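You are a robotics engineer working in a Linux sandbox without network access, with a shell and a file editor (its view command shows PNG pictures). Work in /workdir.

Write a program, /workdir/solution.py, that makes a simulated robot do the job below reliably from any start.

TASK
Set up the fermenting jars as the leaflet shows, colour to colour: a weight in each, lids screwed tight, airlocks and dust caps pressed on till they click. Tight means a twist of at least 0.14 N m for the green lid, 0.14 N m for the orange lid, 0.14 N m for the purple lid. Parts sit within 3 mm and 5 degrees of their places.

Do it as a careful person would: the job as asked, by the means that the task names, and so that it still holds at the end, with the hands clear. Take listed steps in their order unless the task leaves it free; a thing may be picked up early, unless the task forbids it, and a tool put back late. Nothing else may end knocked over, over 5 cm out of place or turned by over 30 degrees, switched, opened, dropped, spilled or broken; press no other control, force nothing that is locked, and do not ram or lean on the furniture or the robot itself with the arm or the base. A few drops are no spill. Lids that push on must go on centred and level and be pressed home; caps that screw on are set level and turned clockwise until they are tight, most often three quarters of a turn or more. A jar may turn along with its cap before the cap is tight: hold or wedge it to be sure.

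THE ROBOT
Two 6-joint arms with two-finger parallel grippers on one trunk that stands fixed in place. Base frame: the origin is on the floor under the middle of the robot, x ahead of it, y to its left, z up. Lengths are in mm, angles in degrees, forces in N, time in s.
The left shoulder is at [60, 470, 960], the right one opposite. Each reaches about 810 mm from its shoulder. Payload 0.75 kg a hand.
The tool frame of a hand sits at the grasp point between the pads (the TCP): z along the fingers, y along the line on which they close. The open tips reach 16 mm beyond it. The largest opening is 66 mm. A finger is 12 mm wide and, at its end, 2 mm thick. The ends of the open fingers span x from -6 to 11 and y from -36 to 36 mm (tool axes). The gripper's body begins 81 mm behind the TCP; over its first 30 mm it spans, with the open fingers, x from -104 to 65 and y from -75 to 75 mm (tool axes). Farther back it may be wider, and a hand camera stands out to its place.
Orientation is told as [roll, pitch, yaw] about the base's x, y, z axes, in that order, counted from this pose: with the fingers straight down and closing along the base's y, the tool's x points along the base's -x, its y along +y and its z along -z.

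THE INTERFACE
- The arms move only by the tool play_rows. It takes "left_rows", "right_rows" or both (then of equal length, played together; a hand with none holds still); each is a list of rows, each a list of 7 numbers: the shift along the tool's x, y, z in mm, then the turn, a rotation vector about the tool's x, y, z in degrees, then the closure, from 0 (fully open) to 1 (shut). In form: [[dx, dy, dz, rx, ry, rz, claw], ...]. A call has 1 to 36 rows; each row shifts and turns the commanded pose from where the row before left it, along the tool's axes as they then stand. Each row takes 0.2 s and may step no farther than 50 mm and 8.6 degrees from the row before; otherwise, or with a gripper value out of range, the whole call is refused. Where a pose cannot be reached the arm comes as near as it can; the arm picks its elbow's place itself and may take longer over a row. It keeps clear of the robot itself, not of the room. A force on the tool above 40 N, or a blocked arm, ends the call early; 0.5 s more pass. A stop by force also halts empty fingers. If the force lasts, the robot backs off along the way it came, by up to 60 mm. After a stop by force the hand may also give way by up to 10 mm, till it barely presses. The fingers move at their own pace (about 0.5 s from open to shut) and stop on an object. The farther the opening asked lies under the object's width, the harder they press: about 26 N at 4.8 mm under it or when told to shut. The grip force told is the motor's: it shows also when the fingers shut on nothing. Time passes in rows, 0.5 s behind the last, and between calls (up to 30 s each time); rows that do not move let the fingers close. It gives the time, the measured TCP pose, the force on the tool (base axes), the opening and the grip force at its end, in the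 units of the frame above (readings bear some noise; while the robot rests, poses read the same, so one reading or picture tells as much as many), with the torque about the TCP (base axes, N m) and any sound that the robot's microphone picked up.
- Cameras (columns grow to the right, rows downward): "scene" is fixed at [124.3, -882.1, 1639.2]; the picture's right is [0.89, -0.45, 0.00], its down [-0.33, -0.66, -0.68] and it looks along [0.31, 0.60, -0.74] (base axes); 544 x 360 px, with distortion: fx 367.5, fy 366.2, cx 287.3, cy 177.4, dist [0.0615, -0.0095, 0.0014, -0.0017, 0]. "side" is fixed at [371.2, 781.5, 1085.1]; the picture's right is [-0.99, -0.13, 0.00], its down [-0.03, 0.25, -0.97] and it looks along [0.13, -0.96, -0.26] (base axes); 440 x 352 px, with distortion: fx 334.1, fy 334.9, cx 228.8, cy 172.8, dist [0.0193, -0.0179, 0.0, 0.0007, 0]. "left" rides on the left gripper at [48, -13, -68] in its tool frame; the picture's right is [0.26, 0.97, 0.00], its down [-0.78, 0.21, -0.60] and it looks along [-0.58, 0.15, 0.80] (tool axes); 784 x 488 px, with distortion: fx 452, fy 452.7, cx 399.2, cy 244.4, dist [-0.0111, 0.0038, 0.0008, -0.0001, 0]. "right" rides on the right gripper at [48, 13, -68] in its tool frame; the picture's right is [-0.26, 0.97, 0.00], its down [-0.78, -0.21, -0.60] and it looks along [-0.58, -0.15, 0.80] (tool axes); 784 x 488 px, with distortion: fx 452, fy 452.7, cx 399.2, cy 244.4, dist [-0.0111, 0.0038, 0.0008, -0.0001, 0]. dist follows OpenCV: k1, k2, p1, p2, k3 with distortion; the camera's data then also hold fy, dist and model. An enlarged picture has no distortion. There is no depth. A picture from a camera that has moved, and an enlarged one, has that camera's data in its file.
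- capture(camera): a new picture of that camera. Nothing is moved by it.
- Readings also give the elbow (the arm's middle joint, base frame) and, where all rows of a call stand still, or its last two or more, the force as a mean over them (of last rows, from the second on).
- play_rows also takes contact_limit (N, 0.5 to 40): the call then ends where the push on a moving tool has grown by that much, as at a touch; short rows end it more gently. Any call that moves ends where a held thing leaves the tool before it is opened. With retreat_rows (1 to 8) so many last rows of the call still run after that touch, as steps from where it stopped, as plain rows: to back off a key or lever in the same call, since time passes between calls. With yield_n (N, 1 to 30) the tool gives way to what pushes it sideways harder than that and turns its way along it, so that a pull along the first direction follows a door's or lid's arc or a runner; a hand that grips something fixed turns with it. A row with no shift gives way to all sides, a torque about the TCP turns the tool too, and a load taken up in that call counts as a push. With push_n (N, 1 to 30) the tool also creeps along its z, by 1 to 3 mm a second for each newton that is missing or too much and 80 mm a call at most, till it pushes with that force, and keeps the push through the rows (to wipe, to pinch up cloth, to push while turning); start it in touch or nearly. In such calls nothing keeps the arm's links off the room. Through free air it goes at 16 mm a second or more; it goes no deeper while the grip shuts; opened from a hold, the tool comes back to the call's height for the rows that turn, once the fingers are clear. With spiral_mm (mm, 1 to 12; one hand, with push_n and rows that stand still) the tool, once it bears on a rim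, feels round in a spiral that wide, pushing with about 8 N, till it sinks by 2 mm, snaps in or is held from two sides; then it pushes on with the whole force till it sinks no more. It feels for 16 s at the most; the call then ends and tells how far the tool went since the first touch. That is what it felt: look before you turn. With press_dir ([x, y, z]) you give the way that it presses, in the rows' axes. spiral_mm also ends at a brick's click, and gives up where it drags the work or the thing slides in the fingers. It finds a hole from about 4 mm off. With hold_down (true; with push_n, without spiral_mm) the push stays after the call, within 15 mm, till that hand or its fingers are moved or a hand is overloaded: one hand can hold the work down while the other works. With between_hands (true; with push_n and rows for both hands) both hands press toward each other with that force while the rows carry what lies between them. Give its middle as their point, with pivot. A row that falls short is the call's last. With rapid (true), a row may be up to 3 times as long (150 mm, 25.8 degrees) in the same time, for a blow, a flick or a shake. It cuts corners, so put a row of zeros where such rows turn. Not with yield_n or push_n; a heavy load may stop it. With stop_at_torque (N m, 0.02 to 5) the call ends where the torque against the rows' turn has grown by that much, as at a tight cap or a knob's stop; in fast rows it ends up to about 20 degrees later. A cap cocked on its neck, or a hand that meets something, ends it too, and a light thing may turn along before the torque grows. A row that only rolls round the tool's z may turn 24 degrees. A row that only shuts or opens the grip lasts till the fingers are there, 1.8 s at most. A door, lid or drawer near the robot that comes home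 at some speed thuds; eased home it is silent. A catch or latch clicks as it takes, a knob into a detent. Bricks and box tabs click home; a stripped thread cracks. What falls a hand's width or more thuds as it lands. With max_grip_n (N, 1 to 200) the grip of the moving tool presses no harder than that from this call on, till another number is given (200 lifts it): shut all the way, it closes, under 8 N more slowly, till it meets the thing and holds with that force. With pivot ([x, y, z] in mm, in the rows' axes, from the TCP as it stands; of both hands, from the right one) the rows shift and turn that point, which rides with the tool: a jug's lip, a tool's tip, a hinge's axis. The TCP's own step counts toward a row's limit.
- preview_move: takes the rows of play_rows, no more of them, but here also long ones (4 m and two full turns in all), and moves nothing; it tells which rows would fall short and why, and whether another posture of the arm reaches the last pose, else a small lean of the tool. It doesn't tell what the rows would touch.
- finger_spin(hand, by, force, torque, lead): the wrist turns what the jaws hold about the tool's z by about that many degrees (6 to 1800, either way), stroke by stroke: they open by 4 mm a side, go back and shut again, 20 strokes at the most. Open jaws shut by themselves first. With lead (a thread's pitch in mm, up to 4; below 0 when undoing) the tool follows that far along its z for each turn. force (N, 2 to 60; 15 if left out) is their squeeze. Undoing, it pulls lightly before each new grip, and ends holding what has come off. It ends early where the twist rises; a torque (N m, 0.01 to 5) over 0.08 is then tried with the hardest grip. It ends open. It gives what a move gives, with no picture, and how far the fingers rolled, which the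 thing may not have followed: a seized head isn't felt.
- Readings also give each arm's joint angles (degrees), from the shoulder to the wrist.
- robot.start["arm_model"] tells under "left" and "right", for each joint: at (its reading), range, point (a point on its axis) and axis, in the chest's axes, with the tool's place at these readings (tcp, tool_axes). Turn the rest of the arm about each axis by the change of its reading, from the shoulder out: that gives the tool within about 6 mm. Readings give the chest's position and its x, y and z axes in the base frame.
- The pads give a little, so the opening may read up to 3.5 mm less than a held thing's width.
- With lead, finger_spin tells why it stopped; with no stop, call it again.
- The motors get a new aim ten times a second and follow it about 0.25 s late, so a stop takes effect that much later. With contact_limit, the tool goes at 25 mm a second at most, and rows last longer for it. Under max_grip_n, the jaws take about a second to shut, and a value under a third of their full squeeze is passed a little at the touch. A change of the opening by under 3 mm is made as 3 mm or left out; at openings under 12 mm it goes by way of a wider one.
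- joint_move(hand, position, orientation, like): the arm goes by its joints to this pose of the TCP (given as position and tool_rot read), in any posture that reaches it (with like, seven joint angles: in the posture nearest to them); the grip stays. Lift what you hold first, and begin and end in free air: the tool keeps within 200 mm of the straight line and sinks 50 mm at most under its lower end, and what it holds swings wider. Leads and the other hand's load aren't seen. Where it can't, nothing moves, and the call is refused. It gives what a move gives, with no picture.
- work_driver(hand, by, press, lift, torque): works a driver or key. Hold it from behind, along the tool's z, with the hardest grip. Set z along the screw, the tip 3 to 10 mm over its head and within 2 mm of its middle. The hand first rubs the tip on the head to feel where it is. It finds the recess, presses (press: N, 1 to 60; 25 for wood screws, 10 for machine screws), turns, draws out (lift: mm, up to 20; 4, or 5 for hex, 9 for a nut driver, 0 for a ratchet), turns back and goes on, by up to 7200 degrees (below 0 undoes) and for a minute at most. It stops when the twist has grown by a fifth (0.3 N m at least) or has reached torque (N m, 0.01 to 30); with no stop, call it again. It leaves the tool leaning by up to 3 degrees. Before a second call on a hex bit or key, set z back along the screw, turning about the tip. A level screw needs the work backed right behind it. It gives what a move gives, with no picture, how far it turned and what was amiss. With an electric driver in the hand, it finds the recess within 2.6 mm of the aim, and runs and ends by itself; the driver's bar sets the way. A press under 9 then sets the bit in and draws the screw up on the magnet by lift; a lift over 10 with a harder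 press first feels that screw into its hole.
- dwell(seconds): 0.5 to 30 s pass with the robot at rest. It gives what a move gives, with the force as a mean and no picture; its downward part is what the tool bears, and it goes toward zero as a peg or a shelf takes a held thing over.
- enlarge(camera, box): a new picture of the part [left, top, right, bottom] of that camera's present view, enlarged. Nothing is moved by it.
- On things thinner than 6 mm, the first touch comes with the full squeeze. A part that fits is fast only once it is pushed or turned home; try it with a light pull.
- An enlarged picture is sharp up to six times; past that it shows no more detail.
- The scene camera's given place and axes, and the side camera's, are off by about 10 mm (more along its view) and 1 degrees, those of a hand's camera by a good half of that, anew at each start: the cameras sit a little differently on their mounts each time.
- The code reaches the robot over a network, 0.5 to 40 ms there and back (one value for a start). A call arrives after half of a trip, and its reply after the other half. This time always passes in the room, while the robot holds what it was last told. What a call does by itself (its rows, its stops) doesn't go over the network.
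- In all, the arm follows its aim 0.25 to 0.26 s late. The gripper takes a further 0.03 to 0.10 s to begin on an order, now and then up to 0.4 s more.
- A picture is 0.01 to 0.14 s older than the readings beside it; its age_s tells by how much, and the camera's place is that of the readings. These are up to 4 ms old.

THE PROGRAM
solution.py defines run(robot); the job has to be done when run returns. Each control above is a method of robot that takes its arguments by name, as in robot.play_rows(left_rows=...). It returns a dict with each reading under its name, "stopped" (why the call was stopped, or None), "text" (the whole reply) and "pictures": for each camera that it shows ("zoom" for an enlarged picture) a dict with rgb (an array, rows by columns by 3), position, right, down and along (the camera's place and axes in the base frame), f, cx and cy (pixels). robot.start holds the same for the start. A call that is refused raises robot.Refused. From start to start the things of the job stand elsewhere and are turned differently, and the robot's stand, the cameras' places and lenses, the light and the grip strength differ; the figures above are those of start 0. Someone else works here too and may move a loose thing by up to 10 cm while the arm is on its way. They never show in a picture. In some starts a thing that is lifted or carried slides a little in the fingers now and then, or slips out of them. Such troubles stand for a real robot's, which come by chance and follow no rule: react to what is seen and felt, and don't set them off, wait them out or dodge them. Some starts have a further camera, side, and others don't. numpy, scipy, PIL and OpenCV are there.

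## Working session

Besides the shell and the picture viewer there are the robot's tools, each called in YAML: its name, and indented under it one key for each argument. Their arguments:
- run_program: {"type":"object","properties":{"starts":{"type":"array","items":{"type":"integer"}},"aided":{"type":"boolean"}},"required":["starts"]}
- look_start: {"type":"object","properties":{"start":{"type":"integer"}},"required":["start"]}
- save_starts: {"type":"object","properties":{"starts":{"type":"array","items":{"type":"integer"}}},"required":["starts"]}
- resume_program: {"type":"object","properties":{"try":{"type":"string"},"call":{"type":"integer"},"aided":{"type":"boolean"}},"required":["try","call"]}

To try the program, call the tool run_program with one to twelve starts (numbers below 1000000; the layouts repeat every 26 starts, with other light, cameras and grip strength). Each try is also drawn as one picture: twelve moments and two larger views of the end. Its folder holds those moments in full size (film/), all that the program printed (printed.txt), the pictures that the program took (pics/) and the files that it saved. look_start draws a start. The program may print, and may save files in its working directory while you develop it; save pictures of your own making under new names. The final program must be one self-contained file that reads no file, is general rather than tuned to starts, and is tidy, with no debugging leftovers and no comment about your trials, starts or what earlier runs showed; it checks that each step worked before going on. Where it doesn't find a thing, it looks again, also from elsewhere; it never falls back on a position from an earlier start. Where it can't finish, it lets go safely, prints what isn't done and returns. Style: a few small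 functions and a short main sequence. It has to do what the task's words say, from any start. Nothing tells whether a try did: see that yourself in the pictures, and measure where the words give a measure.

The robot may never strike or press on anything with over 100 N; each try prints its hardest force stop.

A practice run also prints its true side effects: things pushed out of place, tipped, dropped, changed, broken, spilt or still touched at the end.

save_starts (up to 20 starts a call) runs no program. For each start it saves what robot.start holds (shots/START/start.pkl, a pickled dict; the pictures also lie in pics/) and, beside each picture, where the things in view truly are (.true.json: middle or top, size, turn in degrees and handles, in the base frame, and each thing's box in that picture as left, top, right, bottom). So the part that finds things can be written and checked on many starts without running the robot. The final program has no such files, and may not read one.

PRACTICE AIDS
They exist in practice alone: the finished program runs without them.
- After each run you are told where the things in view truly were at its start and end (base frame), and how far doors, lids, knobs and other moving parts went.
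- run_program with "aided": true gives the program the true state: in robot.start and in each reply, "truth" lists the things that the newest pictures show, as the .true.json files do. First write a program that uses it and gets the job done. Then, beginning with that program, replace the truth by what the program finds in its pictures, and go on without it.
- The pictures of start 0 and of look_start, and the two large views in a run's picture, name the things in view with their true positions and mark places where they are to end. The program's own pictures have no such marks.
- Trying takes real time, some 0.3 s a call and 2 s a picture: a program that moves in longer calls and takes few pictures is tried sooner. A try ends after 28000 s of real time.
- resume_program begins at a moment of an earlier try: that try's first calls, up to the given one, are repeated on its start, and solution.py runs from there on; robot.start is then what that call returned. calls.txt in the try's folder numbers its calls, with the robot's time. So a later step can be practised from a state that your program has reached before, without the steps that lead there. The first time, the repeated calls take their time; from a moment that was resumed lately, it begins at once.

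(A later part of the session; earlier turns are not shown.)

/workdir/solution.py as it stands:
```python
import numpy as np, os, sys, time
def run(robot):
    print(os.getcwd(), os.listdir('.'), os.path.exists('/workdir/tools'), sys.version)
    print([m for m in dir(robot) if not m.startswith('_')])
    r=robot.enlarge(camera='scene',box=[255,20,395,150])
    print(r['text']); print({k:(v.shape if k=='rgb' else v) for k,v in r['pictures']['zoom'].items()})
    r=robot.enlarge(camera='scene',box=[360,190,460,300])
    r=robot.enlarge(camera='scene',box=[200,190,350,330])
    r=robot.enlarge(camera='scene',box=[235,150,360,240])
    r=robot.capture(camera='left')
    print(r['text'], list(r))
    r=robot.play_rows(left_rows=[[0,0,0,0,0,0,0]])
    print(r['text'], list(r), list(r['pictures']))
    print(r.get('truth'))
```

View /workdir/runs/003_start4/pics/001_zoom.png

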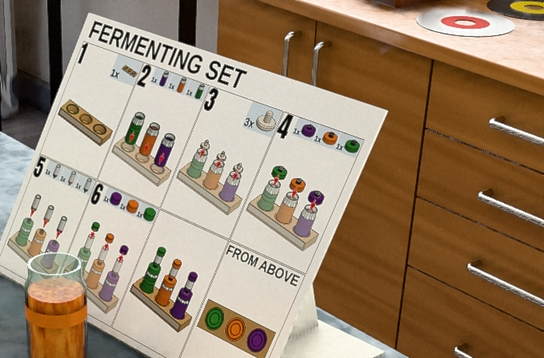

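View /workdir/runs/003_start4/pics/002_zoom.png

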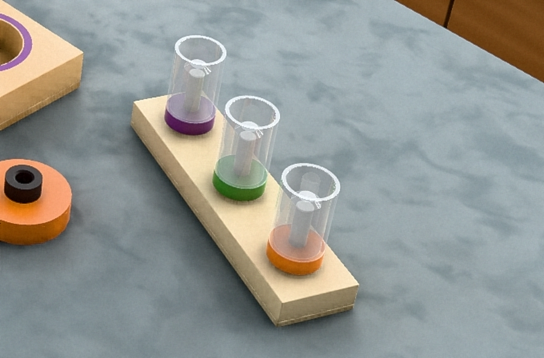

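View /workdir/runs/003_start4/film.png

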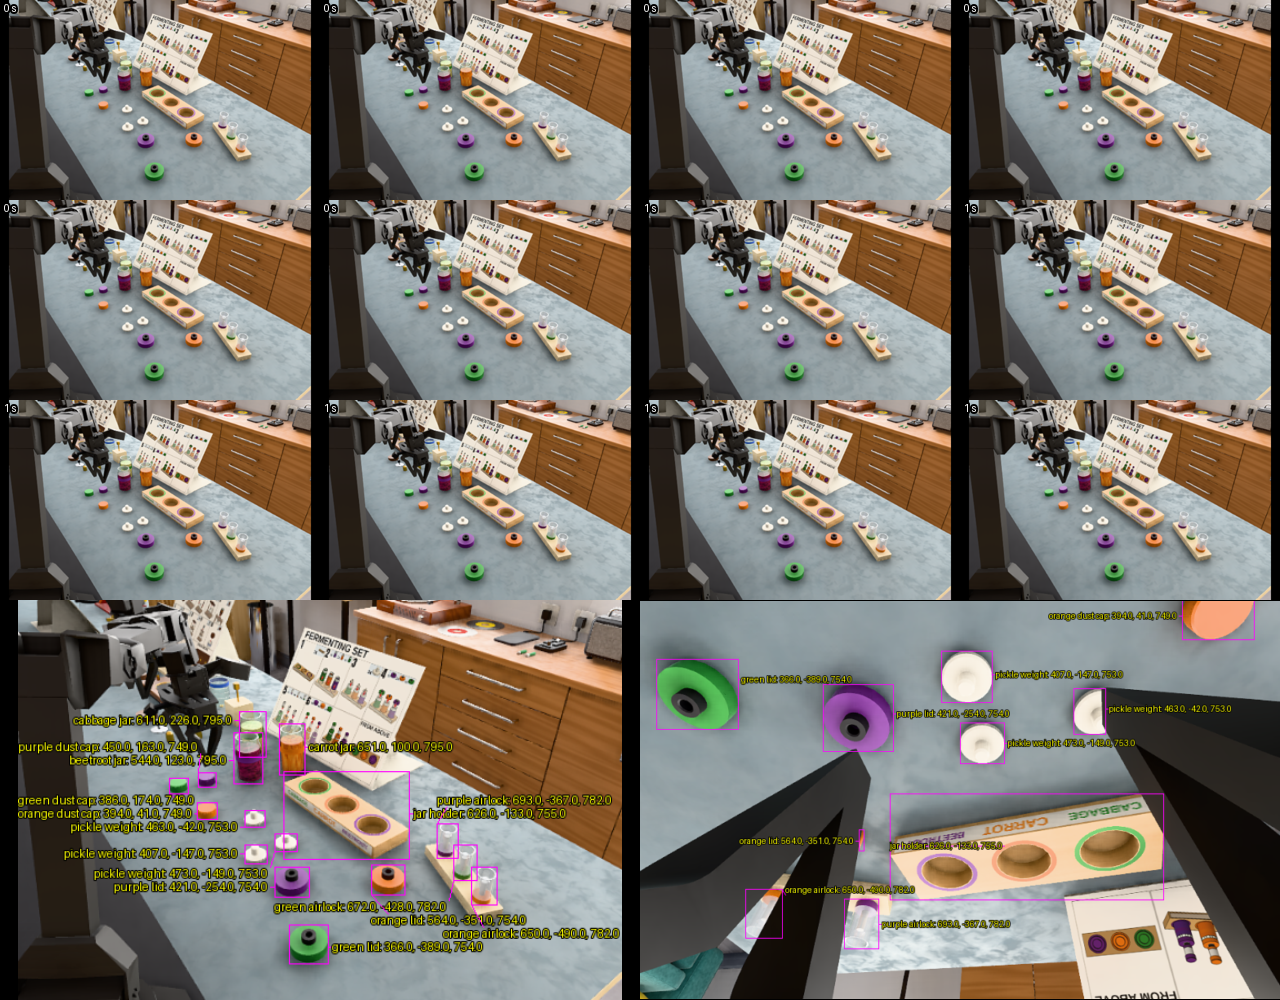

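```bash
cd /workdir; cat > tools/kin.py <<'E'
import pickle,json,numpy as np
from scipy.spatial.transform import Rotation as Rot
np.set_printoptions(precision=2,suppress=True,linewidth=160)
def fk(m,q):
    R=np.eye(3);t=np.zeros(3);pts=[];axs=[]
    for a,p,ax,qq in zip(m['at'],m['point'],m['axis'],q):
        p=R@np.array(p)+t; ax=R@np.array(ax); pts.append(p); axs.append(ax)
        if np.linalg.norm(ax)<.5: continue
        Q=Rot.from_rotvec(ax/np.linalg.norm(ax)*np.radians(qq-a)).as_matrix()
        R=Q@R; t=Q@(t-p)+p
    return R@np.array(m['tcp'])+t, R@np.array(m['tool_axes']).T, np.array(pts), np.array(axs)
if __name__=='__main__':
  for i in (0,1,5):
    s=pickle.load(open(f'shots/{i}/start.pkl','rb'))
    for h in('left','right'):
        m=s['arm_model'][h]
        p,R,pts,axs=fk(m,np.zeros(7))
        print(h,p);print(R);print(np.hstack([pts,axs]))
    for e in (2,10,20,40):
        p,R,pts,axs=fk(m,[0,0,0,e,0,0,0]); print(e,np.linalg.norm(pts[5]-pts[1]))
E
python3 tools/kin.py | head -48
python3 - <<'E'
import json,numpy as np
S={'L':np.array([60,470]),'R':np.array([60,-470])}
print('start | wells g,o,p (L/R) | jars (L/R) | lids R | airlocks R | caps L/R | weights')
for i in range(26):
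    th=json.load(open(f'/workdir/shots/{i}/pics/000_scene.true.json'))['things']
    d=lambda p,h:int(np.linalg.norm(np.array(p[:2])-S[h]))
    H=th[0]; a=np.radians(H['yaw']); u=np.array([np.cos(a),np.sin(a)])
    w=[np.array(H['centre'][:2])+k*95*u for k in(-1,0,1)]
    f=lambda n:[t['centre'] for t in th if n in t['name'] and 'holder' not in t['name']]
    print(i,'|',' '.join(f"{d(p,'L')}/{d(p,'R')}" for p in w),'|',' '.join(f"{d(p,'L')}/{d(p,'R')}" for p in f('jar')),'|',[d(p,'R') for p in f('lid')],[d(p,'R') for p in f('airlock')],'|',' '.join(f"{d(p,'L')}/{d(p,'R')}" for p in f('cap')),'|',' '.join(f"{d(p,'L')}/{d(p,'R')}" for p in f('weight')))
E
```

```text
left [119.46 469.96 799.7 ]
[[ 1.  0. -0.]
 [-0.  1.  0.]
 [ 0. -0.  1.]]
[[ 60.   470.   -48.1    0.     0.    -1.  ]
 [ 60.   470.    -0.    -0.     1.     0.  ]
 [ 60.   470.     0.     0.     0.     0.  ]
 [119.57 470.   299.96  -0.     1.     0.  ]
 [119.49 470.01 500.02   0.     0.    -1.  ]
 [119.52 469.97 599.95  -0.     1.    -0.  ]
 [119.56 470.02 704.68   0.    -0.    -1.  ]]
right [ 119.59 -470.04  799.67]
[[ 1. -0. -0.]
 [ 0.  1. -0.]
 [ 0.  0.  1.]]
[[  60.   -470.    -48.      0.      0.      1.  ]
 [  60.   -470.      0.     -0.      1.      0.  ]
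 [  60.   -470.      0.      0.      0.      0.  ]
 [ 119.6  -470.    300.02   -0.      1.     -0.  ]
 [ 119.68 -470.    499.93    0.      0.      1.  ]
 [ 119.67 -469.97  600.     -0.      1.      0.  ]
 [ 119.72 -470.01  704.74    0.     -0.      1.  ]]
2 603.8967928783339
10 605.8229683436302
20 604.0807922797575
40 586.8537663530518
left [119.52 470.01 799.69]
[[ 1.  0. -0.]
 [-0.  1.  0.]
 [ 0.  0.  1.]]
[[ 60.   470.   -48.     0.     0.    -1.  ]
 [ 60.   470.     0.    -0.     1.     0.  ]
 [ 60.   470.     0.     0.     0.     0.  ]
 [119.6  469.97 300.04  -0.     1.     0.  ]
 [119.7  470.03 500.03  -0.     0.    -1.  ]
 [119.69 470.   599.95  -0.     1.     0.  ]
 [119.69 470.   704.67  -0.    -0.    -1.  ]]
right [ 119.43 -470.05  799.72]
[[ 1. -0. -0.]
 [ 0.  1. -0.]
 [ 0.  0.  1.]]
[[  60.   -470.    -48.1     0.      0.      1.  ]
 [  60.   -470.      0.     -0.      1.      0.  ]
 [  60.   -470.     -0.      0.      0.      0.  ]
 [ 119.56 -469.97  299.97   -0.      1.     -0.  ]
 [ 119.51 -469.99  499.94   -0.      0.      1.  ]
 [ 119.48 -469.97  599.97    0.      1.      0.  ]
 [ 119.46 -470.04  704.7    -0.     -0.      1.  ]]
start | wells g,o,p (L/R) | jars (L/R) | lids R | airlocks R | caps L/R | weights
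0 | 781/740 823/666 873/599 | 559/862 696/869 607/733 | [389, 565, 371] [701, 723, 684] | 430/754 543/581 510/654 | 647/537 748/512 806/471
1 | 702/766 744/689 795/616 | 541/899 679/929 569/795 | [412, 519, 411] [637, 595, 684] | 350/805 495/719 444/664 | 574/636 658/553 711/494
2 | 758/670 826/614 898/570 | 550/836 657/872 625/729 | [461, 501, 351] [645, 608, 685] | 482/795 543/628 513/583 | 634/591 732/513 858/467
3 | 741/686 819/646 901/618 | 558/829 687/896 624/768 | [432, 548, 405] [657, 630, 689] | 458/720 558/634 545/730 | 660/586 710/504 794/437
4 | 756/708 827/658 901/620 | 602/887 697/821 595/765 | [316, 517, 420] [613, 590, 641] | 440/721 543/610 496/743 | 651/587 744/523 707/474
5 | 708/675 781/622 859/580 | 553/857 678/894 618/761 | [333, 501, 405] [639, 680, 602] | 456/660 541/614 544/727 | 639/551 727/514 819/453
6 | 748/694 830/663 915/644 | 667/936 582/837 711/836 | [327, 512, 363] [702, 679, 730] | 417/702 556/563 517/636 | 673/584 744/514 837/459
7 | 718/683 780/617 848/561 | 571/881 626/829 637/743 | [341, 581, 364] [727, 736, 724] | 435/753 579/556 517/689 | 625/589 706/491 811/447
8 | 724/656 796/601 872/557 | 677/937 615/846 668/776 | [345, 567, 367] [717, 685, 752] | 456/766 608/496 555/764 | 645/595 705/538 782/492
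9 | 696/742 757/678 824/623 | 616/1003 680/909 579/857 | [498, 558, 421] [738, 741, 740] | 436/901 507/694 506/771 | 581/646 648/583 712/535
10 | 721/757 780/695 846/642 | 586/970 666/881 584/824 | [406, 562, 490] [724, 693, 759] | 391/723 541/727 484/850 | 582/660 667/579 699/490
11 | 783/686 859/647 939/620 | 570/857 700/814 613/733 | [450, 532, 483] [712, 724, 705] | 451/742 604/584 522/613 | 659/531 714/566 781/486
12 | 691/719 757/659 829/608 | 511/926 702/878 593/802 | [429, 592, 500] [692, 673, 717] | 434/724 527/764 468/798 | 601/652 650/594 722/567
13 | 765/727 819/662 880/605 | 658/931 579/830 642/774 | [446, 506, 353] [626, 649, 610] | 463/655 567/585 532/689 | 679/574 770/533 795/426
14 | 682/738 756/689 834/651 | 558/965 664/906 552/844 | [417, 548, 439] [618, 616, 626] | 423/891 480/666 397/722 | 573/631 660/585 733/528
15 | 731/687 806/640 884/603 | 584/809 697/843 642/750 | [291, 568, 476] [743, 735, 756] | 495/619 586/601 485/717 | 648/538 751/535 863/474
16 | 744/676 832/655 920/646 | 578/836 684/847 623/756 | [339, 524, 346] [638, 646, 636] | 494/783 592/637 514/580 | 658/551 734/496 831/477
17 | 773/705 842/657 916/619 | 562/810 664/893 685/767 | [308, 533, 420] [704, 682, 731] | 471/636 596/669 525/659 | 667/586 852/534 760/476
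18 | 740/776 772/695 814/619 | 514/940 685/913 559/797 | [499, 565, 401] [650, 628, 678] | 398/723 529/716 448/836 | 592/648 652/566 706/488
19 | 728/676 793/614 864/562 | 548/848 690/883 599/758 | [341, 590, 429] [715, 677, 757] | 466/814 631/593 526/708 | 694/483 750/517 837/468
20 | 686/748 734/673 791/603 | 510/901 672/927 565/834 | [521, 551, 422] [696, 719, 679] | 380/825 499/688 521/760 | 556/631 662/553 762/501
21 | 747/707 803/640 866/582 | 581/823 685/890 669/770 | [514, 521, 368] [692, 685, 704] | 462/819 616/522 521/620 | 654/591 710/533 806/468
22 | 804/718 852/649 907/588 | 567/791 680/857 641/726 | [398, 519, 422] [721, 717, 732] | 510/850 575/536 515/670 | 662/559 738/534 846/444
23 | 752/709 823/661 898/623 | 550/838 705/834 643/754 | [321, 551, 365] [683, 721, 649] | 459/677 586/666 541/711 | 683/485 684/575 846/466
24 | 723/647 797/594 874/552 | 577/874 708/881 651/788 | [386, 511, 413] [659, 679, 644] | 472/672 585/643 548/546 | 669/545 727/488 855/446
25 | 779/685 833/618 894/560 | 552/838 689/852 632/745 | [360, 572, 393] [698, 699, 703] | 499/658 596/624 548/692 | 655/559 730/494 801/435
```

```bash
cd /workdir; mkdir -p dev; cat > dev/lib0.py <<'E'
import numpy as np, pickle, time, cv2
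from scipy.spatial.transform import Rotation as Rot
np.set_printoptions(precision=1,suppress=True,linewidth=200)
R0=np.diag([-1.,1.,-1.])
def rot(v): return Rot.from_rotvec(np.radians(v)).as_matrix()
def rotvec(R): return np.degrees(Rot.from_matrix(R).as_rotvec())
def att(az,tilt,roll=0): return rot([0,0,az])@rot([0,-tilt,0])@R0@rot([0,0,roll])
def rpy(a): return Rot.from_euler('xyz',a,degrees=True).as_matrix()@R0
SH={'left':np.array([60,470,960.]),'right':np.array([60,-470,960.])}
LOG=[]
def save(name='log.pkl'): pickle.dump(LOG,open(name,'wb'))
def truth(r,name): return [t for t in r['truth'] if t['name']==name]
class Arm:
    def __init__(s,robot,side):
        s.robot,s.side=robot,side; s.read(robot.start); s.cp,s.cR=s.p.copy(),s.R.copy(); s.g=0.
    def read(s,r):
        h=s.side; s.r=r
        s.p=np.array(r[h+'_position']); s.R=rpy(r[h+'_tool_rot']); s.F=np.array(r[h+'_contact_force']); s.M=np.array(r[h+'_moment'])
        s.gap=r[h+'_finger_gap']; s.q=np.array(r[h+'_joint angles']); s.gf=r[h+'_grasp_force']
    def az(s,p): d=np.array(p[:2])-SH[s.side][:2]; return np.degrees(np.arctan2(d[1],d[0]))
    def rows(s,p,R,step=30,turn=7):
        p=np.array(p,float); d=p-s.cp; rv=rotvec(s.cR.T@R)
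        n=max(1,int(np.ceil(max(np.linalg.norm(d)/step,np.linalg.norm(rv)/turn))))
        out=[[*((s.cR@rot(rv*i/n)).T@d/n),*(rv/n),s.g] for i in range(n)]
        s.cp,s.cR=p,R
        return out
    def play(s,rows,tag='',**k):
        for i in range(0,len(rows),36):
            r=s.robot.play_rows(**{s.side+'_rows':[[float(x) for x in a] for a in rows[i:i+36]]},**k); s.read(r)
            if r['stopped']: break
        extra=[l for l in r['text'].split('\n') if not l.startswith(('left_','right_','time','chest','left joints','right joints'))]
        print(f"{r['time']:6.1f} {s.side[0]} {tag} p{s.p} e{s.p-s.cp} er{rotvec(s.R@s.cR.T)} F{s.F} M{s.M*100} gap{s.gap} gf{s.gf} q{s.q[[0,1,3,4,5,6]]}",r['stopped'] or '',extra or '')
        return r
    def go(s,p,R=None,step=30,turn=7,rest=0,tag='go',**k):
        return s.play(s.rows(p,s.cR if R is None else R,step,turn)+[[0]*6+[s.g]]*rest,tag,**k)
    def grip(s,g,n=2,**k):
        s.g=g; return s.play([[0]*6+[g]]*n,'grip',**k)
    def wait(s,n=2,**k): return s.play([[0]*6+[s.g]]*n,'wait',**k)
    def snap(s,tag='',cam=None,box=None):
        r=s.robot.capture(camera=cam or s.side) if box is None else s.robot.enlarge(camera=cam or s.side,box=[int(b) for b in box])
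        pic=list(r['pictures'].values())[0]
        LOG.append(dict(tag=tag,side=s.side,cam=cam or s.side,pic=pic,p=s.p,R=s.R,q=s.q,cp=s.cp,cR=s.cR,gap=s.gap,truth=r.get('truth'),time=s.r['time'])); save()
        return pic
E
cat > build.sh <<'E'
#!/bin/bash
cat "$@" > /workdir/solution.py
E
chmod +x build.sh
cat > dev/e1.py <<'E'
def run(robot):
    L,R=Arm(robot,'left'),Arm(robot,'right')
    T=lambda n,i=0: np.array(truth(robot.start,n)[i]['centre'])
    L.go([300,350,1000],att(-20,0))
    for _ in range(3): R.wait()
    p=T('purple lid'); R.go(p+[0,0,70],att(R.az(p),0)); R.wait(); R.wait(); R.snap('lid'); 
    R.go(p+[0,0,35],att(R.az(p),0),rest=2); R.snap('lid close')
    R.go(p+[0,0,70],att(R.az(p),0))
    R.go(p+[-30,0,50],att(0,45),rest=2); R.snap('lid tilt'); R.snap('',cam='side'); R.snap('',cam='scene')
    p=T('pickle weight',2); R.go(p+[-30,0,50],att(0,45),rest=2); R.snap('w tilt')
    R.go(p+[0,0,40],att(20,0),rest=2); R.snap('w')
    p=T('jar holder'); R.go(p+[-60,0,100],att(20,20),rest=2); R.snap('holder')
    R.go(p+[-40,-30,50],att(20,20),rest=2); R.snap('holder')
    R.go(p+[-100,-100,130],att(20,20),rest=2)
    p=T('purple airlock'); R.go(p+[-70,0,100],att(0,20),rest=2); R.snap('air')
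    R.go(p+[-40,0,30],att(0,45),rest=2); R.snap('air')
    R.go(p+[-200,0,200],att(0,0),rest=2)
    p=T('cabbage jar'); L.go(p+[-60,30,130],att(-25,0),rest=2); L.snap('jar')
    L.go(p+[-70,30,40],att(-25,45),rest=2); L.snap('jar')
    L.go(p+[-70,30,140],att(-25,0),rest=2)
    p=T('green dust cap'); L.go(p+[0,0,40],att(-25,0),rest=2); L.snap('cap')
    L.grip(1,4); L.snap('shut'); L.grip(.5,4); L.snap('half')
E
./build.sh dev/lib0.py dev/e1.py
```

```text
(no output)
```

run_program:
  starts: [4]
  aided: true

```text
start 4: the program ran to its end; ended at 44 s after 40 calls; force stops 0; side effects: none; picture: runs/004_start4/film.png
truly, at the start (base frame, mm): jar holder middle [626.0, -133.0, 755.0], turned -87.0 degrees; cabbage jar middle [611.0, 226.0, 795.0], turned -71.0 degrees; pickle weight middle [463.0, -42.0, 753.0], turned -80.0 degrees; carrot jar middle [651.0, 100.0, 795.0], turned -90.0 degrees; pickle weight middle [473.0, -149.0, 753.0], turned -76.0 degrees; beetroot jar middle [544.0, 123.0, 795.0], turned -113.0 degrees; pickle weight middle [407.0, -147.0, 753.0], turned -79.0 degrees; green lid middle [366.0, -389.0, 754.0], turned -68.0 degrees; green airlock middle [672.0, -428.0, 782.0], turned -109.0 degrees; green dust cap middle [386.0, 174.0, 749.0], turned -97.0 degrees; orange lid middle [564.0, -351.0, 754.0], turned -78.0 degrees; orange airlock middle [650.0, -490.0, 782.0], turned -109.0 degrees; orange dust cap middle [394.0, 41.0, 749.0], turned -113.0 degrees; purple lid middle [421.0, -254.0, 754.0], turned -74.0 degrees; purple airlock middle [693.0, -367.0, 782.0], turned -109.0 degrees; purple dust cap middle [450.0, 163.0, 749.0], turned -95.0 degrees
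truly, at the end (base frame, mm): jar holder middle [626.0, -133.0, 755.0], turned -87.0 degrees; cabbage jar middle [611.0, 226.0, 795.0], turned -71.0 degrees; pickle weight middle [463.0, -42.0, 753.0], turned -80.0 degrees; carrot jar middle [651.0, 100.0, 795.0], turned -90.0 degrees; pickle weight middle [473.0, -149.0, 753.0], turned -76.0 degrees; beetroot jar middle [544.0, 123.0, 795.0], turned -113.0 degrees; pickle weight middle [407.0, -147.0, 753.0], turned -79.0 degrees; green lid middle [366.0, -389.0, 754.0], turned -68.0 degrees; green airlock middle [672.0, -428.0, 782.0], turned -109.0 degrees; green dust cap middle [386.0, 174.0, 749.0], turned -97.0 degrees; orange lid middle [564.0, -351.0, 754.0], turned -78.0 degrees; orange airlock middle [650.0, -490.0, 782.0], turned -109.0 degrees; orange dust cap middle [394.0, 41.0, 749.0], turned -113.0 degrees; purple lid middle [421.0, -254.0, 754.0], turned -74.0 degrees; purple airlock middle [693.0, -367.0, 782.0], turned -109.0 degrees; purple dust cap middle [450.0, 163.0, 749.0], turned -95.0 degrees
.1]  
  13.7 r go p[ 394.4 -250.6  809.5] e[3.4 3.4 5.5] er[ 0.8 -0.5 -0.1] F[1.2 0.5 3.7] M[ 3. 19.  7.] gap66.0 gf0.1 q[  48.6   20.6  133.9 -103.7   33.   145.2]  
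  15.5 r go p[ 378.2 -148.8  805. ] e[ 1.2 -1.8  2. ] er[ 0.4 -0.3 -0.3] F[-2.3 -5.6  3.1] M[10.  4.  8.] gap66.0 gf0.1 q[ 61.3  29.  116.8 -79.8  39.3 129.4]  
  18.0 r go p[ 404.1 -145.3  795.3] e[-2.9  1.7  2.3] er[ 0.1  0.1 -0.1] F[-6.6 -5.5  1.3] M[  3. -10.  -8.] gap66.0 gf0.0 q[43.3 36.5 88.1  0.2 55.4 23.2]  
  20.2 r go p[ 562.6 -131.7  855.4] e[-3.4  1.3  0.4] er[ 0.3  0.6 -0.2] F[-10.3  -6.4   0.8] M[12. -1. -9.] gap66.0 gf0.1 q[35.5 44.9 61.9 -5.9 54.5 18.4]  
  21.8 r go p[ 586.2 -159.9  810.7] e[0.2 3.1 5.7] er[ 0.5  0.1 -0.2] F[0.5 0.9 2.1] M[-6.  7. -7.] gap66.0 gf0.1 q[31.7 49.  63.2 -4.9 48.1 14.6]  
  23.7 r go p[ 523.7 -229.1  877.5] e[-2.3  3.9 -7.5] er[ 0.   1.1 -0.2] F[ 8.1  5.4 -1.3] M[-6.  6. -4.] gap66.0 gf0.0 q[28.4 27.1 89.3 -3.4 44.8 10.5]  
  25.8 r go p[ 620.5 -366.4  879.7] e[-2.5  0.6 -2.3] er[0.7 0.6 0. ] F[-10.1  -3.6   0.3] M[ 6. -9.  4.] gap66.0 gf0.0 q[11.6 35.5 74.3 -4.1 51.2 13.6]  
  27.7 r go p[ 656.  -366.8  815.6] e[3.  0.2 3.6] er[ 0.7 -0.2 -0.3] F[ 0.4 -0.4  2.9] M[-12.   7.  -8.] gap66.0 gf0.1 q[ 12.7  39.9  90.8 -61.5   9.9  70.8]  
  30.4 r go p[ 491.1 -368.5  971.2] e[ -1.9  -1.5 -10.8] er[ 0.3  1.3 -0.8] F[ 0.6  0.3 -4.8] M[ -4. -10. -11.] gap66.0 gf0.0 q[13.  18.6 81.9  0.6 80.8 13.6]  
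  33.3 l go p[547.2 252.1 925.5] e[-3.8 -3.9  0.5] er[-0.5  0.3  0. ] F[-11.4   3.6  -0.7] M[-9. -5. 12.] gap66.0 gf0.1 q[23.9 39.2 56.5  0.6 84.5 -1.3]  
  35.3 l go p[542.4 252.8 840.5] e[ 1.4 -3.2  5.5] er[ 0.9  3.1 -0.1] F[ 3.1 -1.2 -0.3] M[-4. 10.  2.] gap66.0 gf0.0 q[ 23.8  26.1 109.4  23.2   3.  -23.9]  ["left hand out of reach, approached as far as the arm can: row 7 (row 7: the arm can't take that pose from this posture; short by 6.0 mm and 3.0 degrees)"]
  37.8 l go p[544.6 254.5 941.4] e[ 3.6 -1.5  6.4] er[ 0.6  2.8 -0.2] F[-12.    5.4  -3. ] M[-7. -7. -6.] gap66.0 gf0.1 q[23.8 40.6 51.   0.5 91.3 -1.4]  
  40.3 l go p[387.4 174.9 799.8] e[ 1.4  0.9 10.8] er[ 1.   2.8 -0.2] F[ 4.9 -3.6 -0.3] M[ 11.   4. -12.] gap66.0 gf0.0 q[41.5 32.5 94.8  1.3 55.5 15.5]  
  42.0 l grip p[386.6 175.9 798.6] e[0.6 1.9 9.6] er[1.  2.6 0.2] F[ 5.3 -3.5 -1.5] M[ 0.  7. -7.] gap0.0 gf21.1 q[41.5 32.5 95.1  1.2 55.1 16. ]  
  43.6 l grip p[386.6 176.  798.6] e[0.6 2.  9.6] er[1.1 2.6 0.2] F[ 3.9 -2.6 -2.2] M[-2.  3. -4.] gap32.9 gf0.1 q[41.6 32.4 95.2  1.2 55.1 16. ]
```

```bash
cd /workdir; head -12 runs/004_start4/printed.txt; cat > tools/sheet.py <<'E'
import sys,glob,cv2,numpy as np
def sheet(files,out,cols=2,w=784):
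    ims=[]
    for f in files:
        im=cv2.imread(f); im=cv2.resize(im,(w,int(w*488/784)),interpolation=cv2.INTER_AREA if im.shape[1]>w else cv2.INTER_CUBIC)
        cv2.putText(im,f.split('/')[-1][:-4],(4,16),0,.55,(0,255,255),1); ims.append(im)
    while len(ims)%cols: ims.append(ims[0]*0)
    cv2.imwrite(out,np.vstack([np.hstack(ims[i:i+cols]) for i in range(0,len(ims),cols)]))
if __name__=='__main__':
    run=glob.glob(f'/workdir/runs/{int(sys.argv[1]):03d}_*')[0]
    fs=[]
    for a in sys.argv[2].split(','):
        lo,hi=(a.split('-')*2)[:2]
        for n in range(int(lo),int(hi)+1): fs+=sorted(glob.glob(f'{run}/pics/{n:03d}_*.png'))
    sheet(fs,'/workdir/tmp/s.png',int(sys.argv[3]) if len(sys.argv)>3 else 2,int(sys.argv[4]) if len(sys.argv)>4 else 784)
E
ls runs/004_start4/pics | grep png | tr '\n' ' '; python3 tools/sheet.py 4 1-8
```

```text
   2.2 l go p[ 301.6  347.9 1000. ] e[ 1.6 -2.1  0. ] er[-0.4 -0.2  0.4] F[ 5.3 -3.1  1.6] M[9. 5. 8.] gap66.0 gf0.1 q[ 26.6 -15.6 118.1   0.3  77.2   6.9]  
   3.1 r wait p[ 333.6 -112.1  977.3] e[0. 0. 0.] er[0. 0. 0.] F[1.5 2.3 0.6] M[-5. -1.  2.] gap66.0 gf0.1 q[52.5 19.9 78.7  0.2 82.7 52.2]  
   4.0 r wait p[ 333.6 -112.2  977.3] e[ 0.  -0.1  0. ] er[0. 0. 0.] F[0.1 2.  0.3] M[-7.  1.  4.] gap66.0 gf0.1 q[52.5 19.9 78.7  0.2 82.7 52.2]  
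   4.9 r wait p[ 333.6 -112.2  977.3] e[ 0.  -0.1  0. ] er[0. 0. 0.] F[1.8 0.5 0.4] M[-5.  3. -3.] gap66.0 gf0.1 q[52.5 19.9 78.7  0.2 82.7 52.2]  
   7.0 r go p[ 422.1 -249.4  829.6] e[1.1 4.6 5.6] er[ 0.6 -0.4 -0.5] F[1.4 0.2 1.9] M[  3.  11. -13.] gap66.0 gf0.0 q[ 31.2  24.9 101.5   0.4  53.1   0.5]  
   8.0 r wait p[ 422.1 -249.4  828.8] e[1.1 4.6 4.8] er[ 0.6 -0.4 -0.4] F[1.1 0.7 2.2] M[ -2.  10. -13.] gap66.0 gf0.0 q[ 31.2  25.  101.5   0.4  53.    0.4]  
   8.9 r wait p[ 422.  -249.5  828.6] e[1.  4.5 4.6] er[ 0.6 -0.4 -0.4] F[1.4 0.6 3.2] M[ -1.  13. -14.] gap66.0 gf0.1 q[ 31.2  25.  101.5   0.4  52.9   0.4]  
  10.2 r go p[ 422.5 -249.2  794.3] e[1.5 4.8 5.3] er[ 0.6 -0.4 -0.4] F[1.  0.4 2.5] M[ -3.   6. -11.] gap66.0 gf0.1 q[ 31.2  29.1 102.5   0.4  47.8   0.4]  
  11.2 r go p[ 416.4 -253.   817.1] e[-4.6  1.  -6.9] er[-0.1  0.8  0.1] F[ 1.3  3.1 -3.7] M[  1. -13.  -6.] gap66.0 gf0.0 q[ 31.2  26.  102.4   0.4  52.3  -0.1]  
  13.7 r go p[ 394.4 -250.6  809.5] e[3.4 3.4 5.5] er[ 0.8 -0.5 -0.1] F[1.2 0.5 3.7] M[ 3. 19.  7.] gap66.0 gf0.1 q[  48.6   20.6  133.9 -103.7   33.   145.2]  
  15.5 r go p[ 378.2 -148.8  805. ] e[ 1.2 -1.8  2. ] er[ 0.4 -0.3 -0.3] F[-2.3 -5.6  3.1] M[10.  4.  8.] gap66.0 gf0.1 q[ 61.3  29.  116.8 -79.8  39.3 129.4]  
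  18.0 r go p[ 404.1 -145.3  795.3] e[-2.9  1.7  2.3] er[ 0.1  0.1 -0.1] F[-6.6 -5.5  1.3] M[  3. -10.  -8.] gap66.0 gf0.0 q[43.3 36.5 88.1  0.2 55.4 23.2]  
000_left.png 000_right.png 000_scene.png 000_side.png 009_right.png 011_right.png 015_right.png 016_side.png 017_scene.png 019_right.png 021_right.png 024_right.png 026_right.png 030_right.png 032_right.png 036_left.png 038_left.png 042_left.png 044_left.png 046_left.png Traceback (most recent call last):
  File "/workdir/tools/sheet.py", line 15, in <module>
    sheet(fs,'/workdir/tmp/s.png',int(sys.argv[3]) if len(sys.argv)>3 else 2,int(sys.argv[4]) if len(sys.argv)>4 else 784)
    ~~~~~^^^^^^^^^^^^^^^^^^^^^^^^^^^^^^^^^^^^^^^^^^^^^^^^^^^^^^^^^^^^^^^^^^^^^^^^^^^^^^^^^^^^^^^^^^^^^^^^^^^^^^^^^^^^^^^^^
  File "/workdir/tools/sheet.py", line 8, in sheet
    cv2.imwrite(out,np.vstack([np.hstack(ims[i:i+cols]) for i in range(0,len(ims),cols)]))
                    ~~~~~~~~~^^^^^^^^^^^^^^^^^^^^^^^^^^^^^^^^^^^^^^^^^^^^^^^^^^^^^^^^^^^^
    return _nx.concatenate(arrs, 0, dtype=dtype, casting=casting)
           ~~~~~~~~~~~~~~~^^^^^^^^^^^^^^^^^^^^^^^^^^^^^^^^^^^^^^^
ValueError: need at least one array to concatenate
```

```bash
cd /workdir; python3 tools/sheet.py 4 9-15,19-26; cp tmp/s.png tmp/s1.png;  python3 tools/sheet.py 4 30-44
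```

```text
(no output)
```

View /workdir/tmp/s1.png

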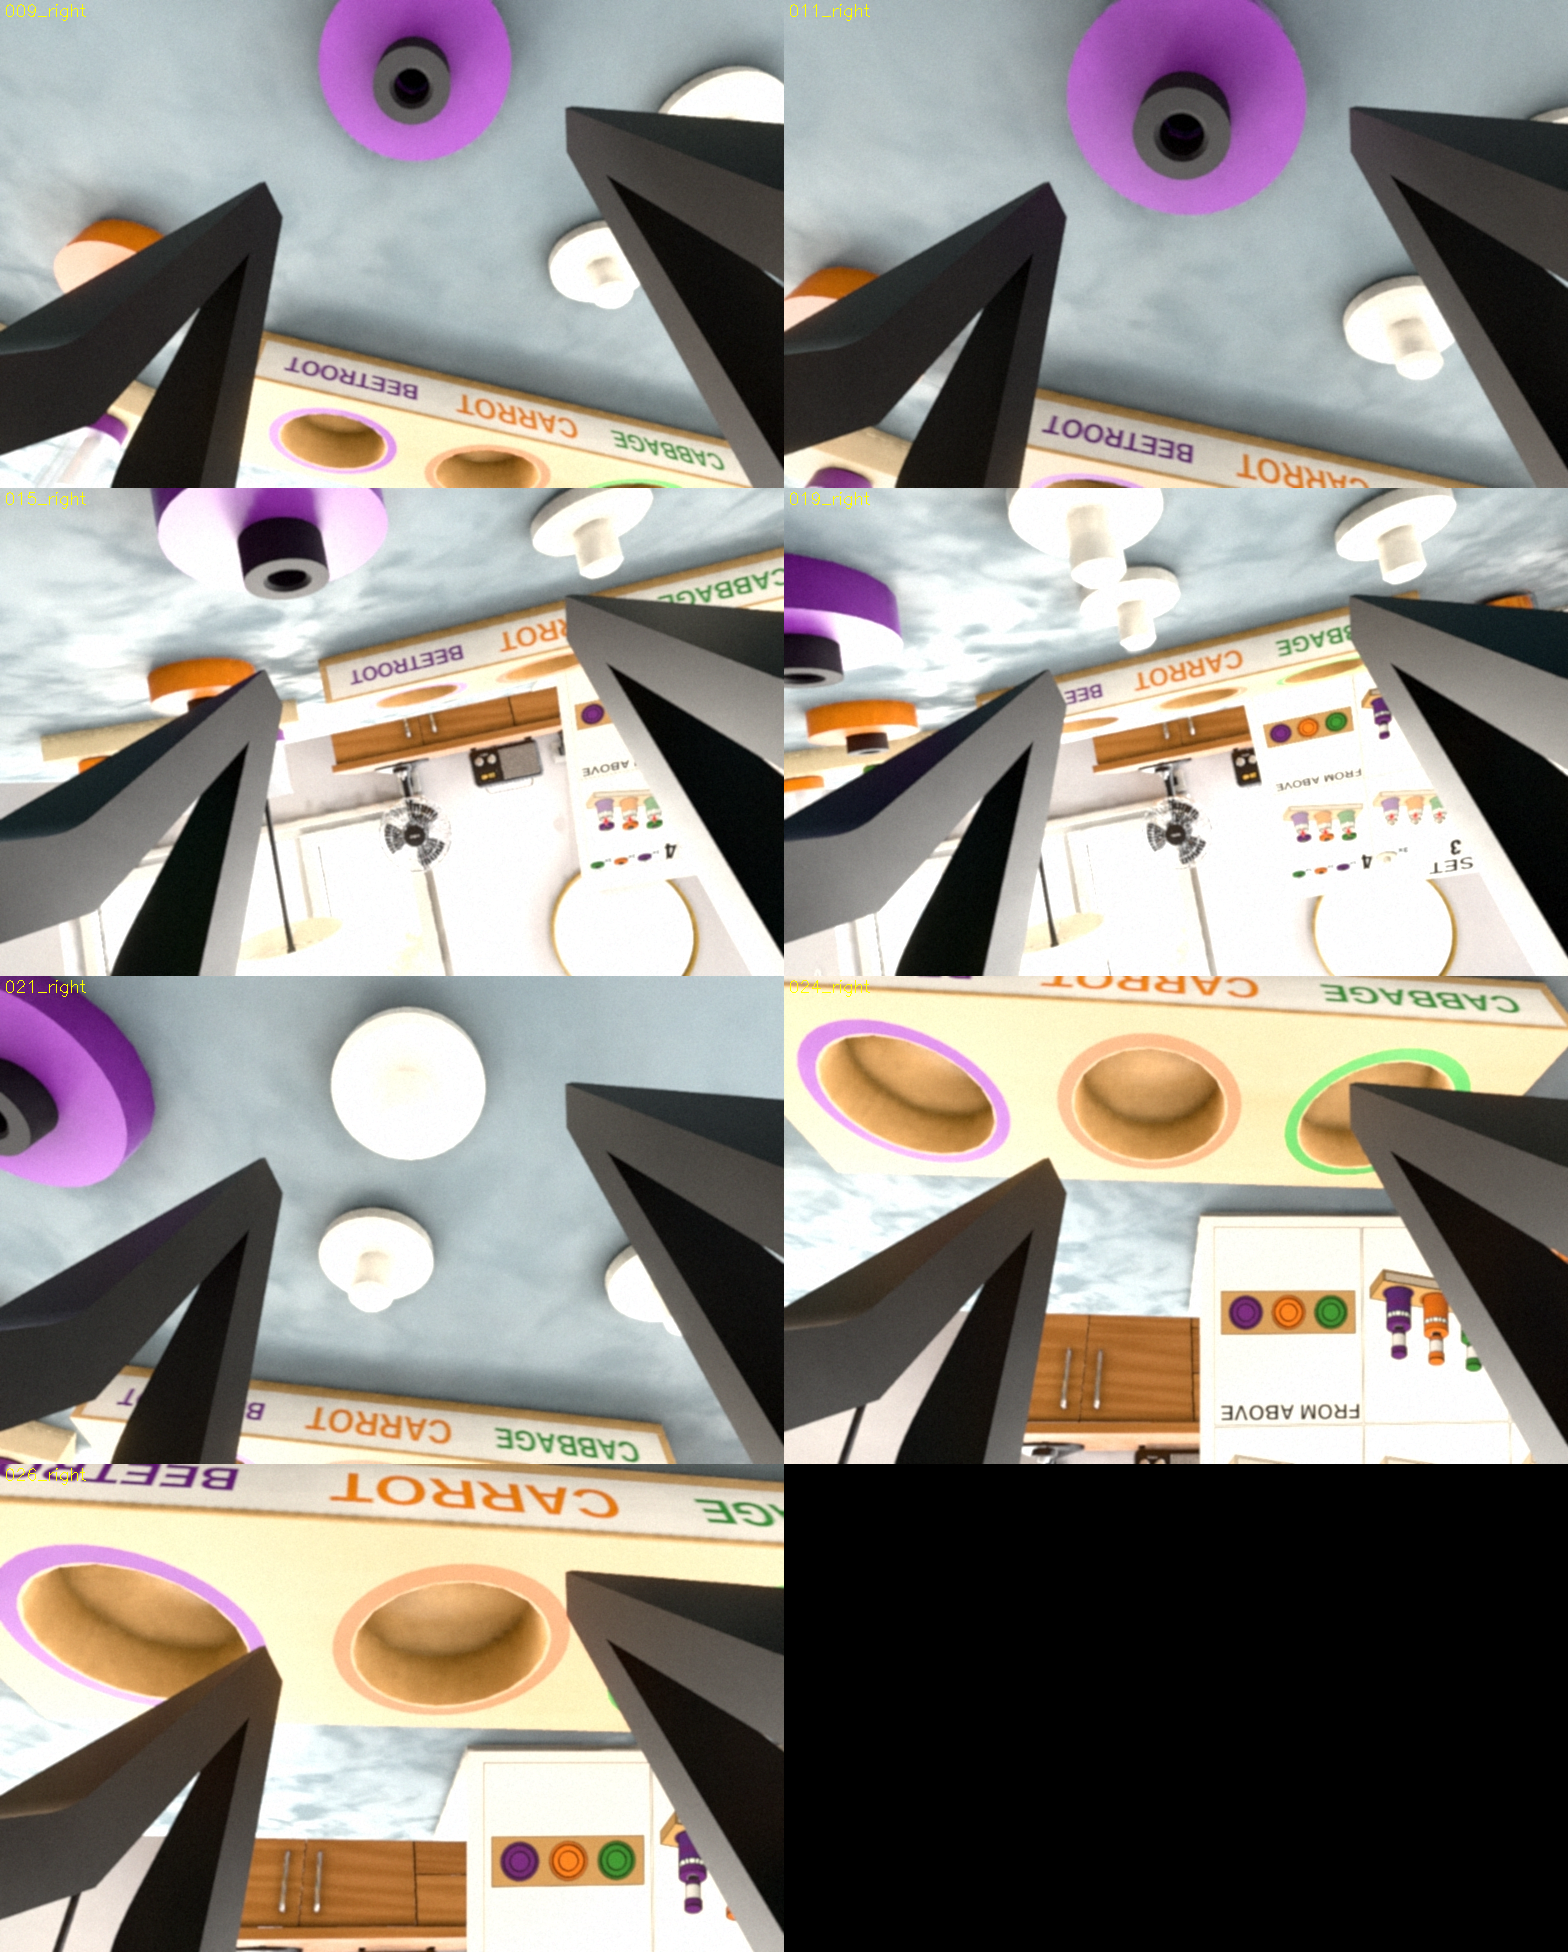

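View /workdir/tmp/s.png

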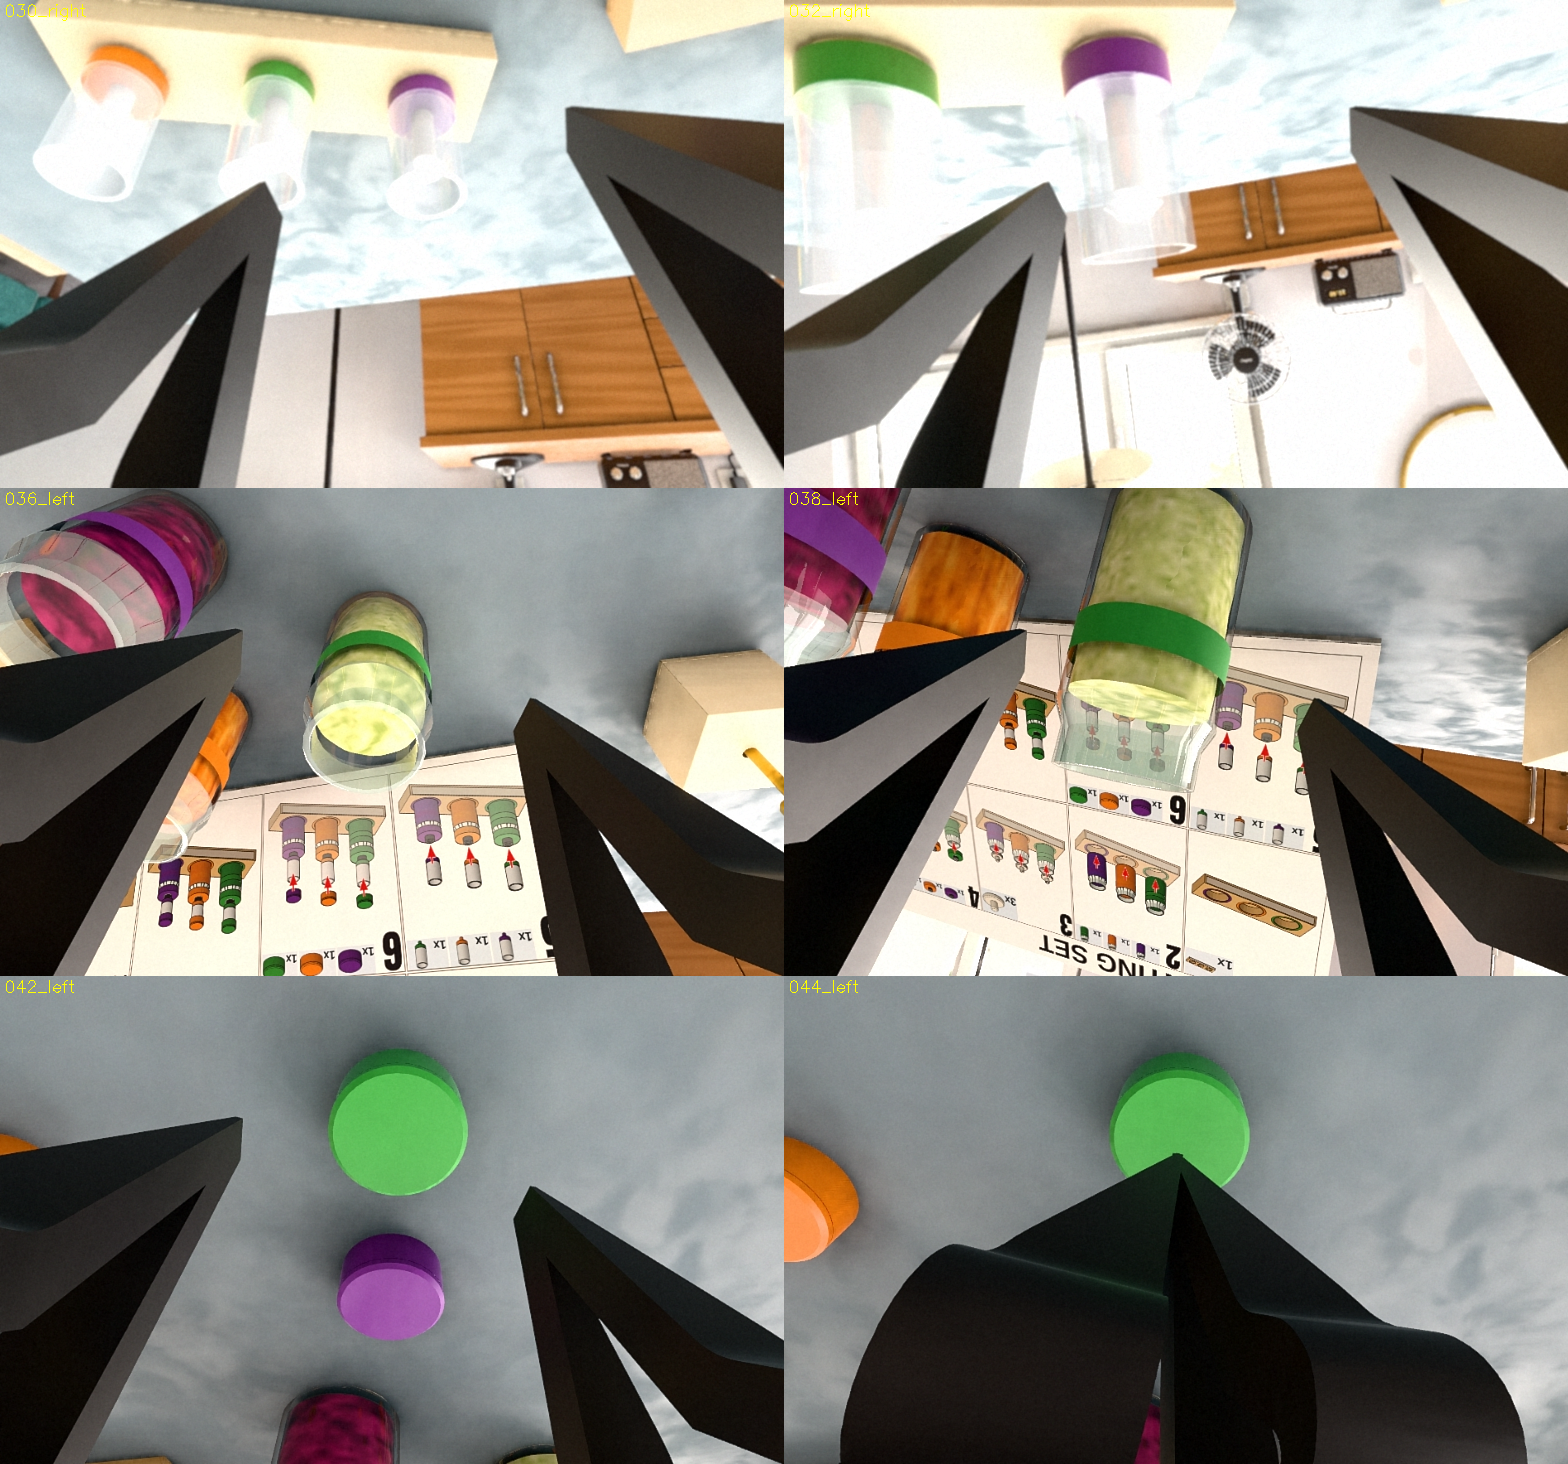

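```bash
cd /workdir; cat > tools/ov.py <<'E'
import pickle,sys,glob,numpy as np,cv2
def proj(pic,X):
    X=np.atleast_2d(X)-pic['position']; z=X@pic['along']; x=X@pic['right']/z; y=X@pic['down']/z
    if 'dist' in pic:
        k1,k2,p1,p2,k3=pic['dist']; r=x*x+y*y; s=1+k1*r+k2*r*r
        x,y=x*s+2*p1*x*y+p2*(r+2*x*x), y*s+p1*(r+2*y*y)+2*p2*x*y
    return np.c_[x*pic['f']+pic['cx'],y*pic.get('fy',pic['f'])+pic['cy']],z
def circ(c,r,z,n=72):
    a=np.linspace(0,2*np.pi,n); return np.c_[c[0]+r*np.cos(a),c[1]+r*np.sin(a),np.full(n,z)]
def draw(im,pic,X,col=(255,0,0)):
    u,z=proj(pic,X)
    if z.min()>20 and np.abs(u).max()<3000: cv2.polylines(im,[np.int32(u*16)],False,col,1,cv2.LINE_AA,4)
def overlay(e):
    pic=e['pic']; im=pic['rgb'].copy()
    for t in e['truth']:
        c=np.array(t['centre']); z0,z1=t['foot_top_z']; r=t['size'][0]/2
        if 'holder' in t['name']:
            a=np.radians(t['yaw']); u=np.array([np.cos(a),np.sin(a),0]); v=np.array([-u[1],u[0],0])
            for k in(-95,0,95): draw(im,pic,circ(c+k*u,31,z1))
            for z in(-15,15): draw(im,pic,np.array([c+i*150*u+j*47.5*v+[0,0,z] for i,j in((1,1),(1,-1),(-1,-1),(-1,1),(1,1))]))
        else:
            draw(im,pic,circ(c,r,z0)); draw(im,pic,circ(c,{'lid':10,'weight':6}.get(t['name'].split()[-1],r),z1))
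    return im
if __name__=='__main__':
    L=pickle.load(open(glob.glob(f'/workdir/runs/{int(sys.argv[1]):03d}_*')[0]+'/log.pkl','rb'))
    ims=[cv2.resize(overlay(L[int(i)]),(784,488)) for i in sys.argv[2].split(',')]
    while len(ims)%2: ims.append(ims[0]*0)
    cv2.imwrite('/workdir/tmp/s.png',np.vstack([np.hstack(ims[i:i+2]) for i in range(0,len(ims),2)])[:,:,::-1])
E
python3 tools/ov.py 4 0,5,7,9,11,13
```

```text
(no output)
```

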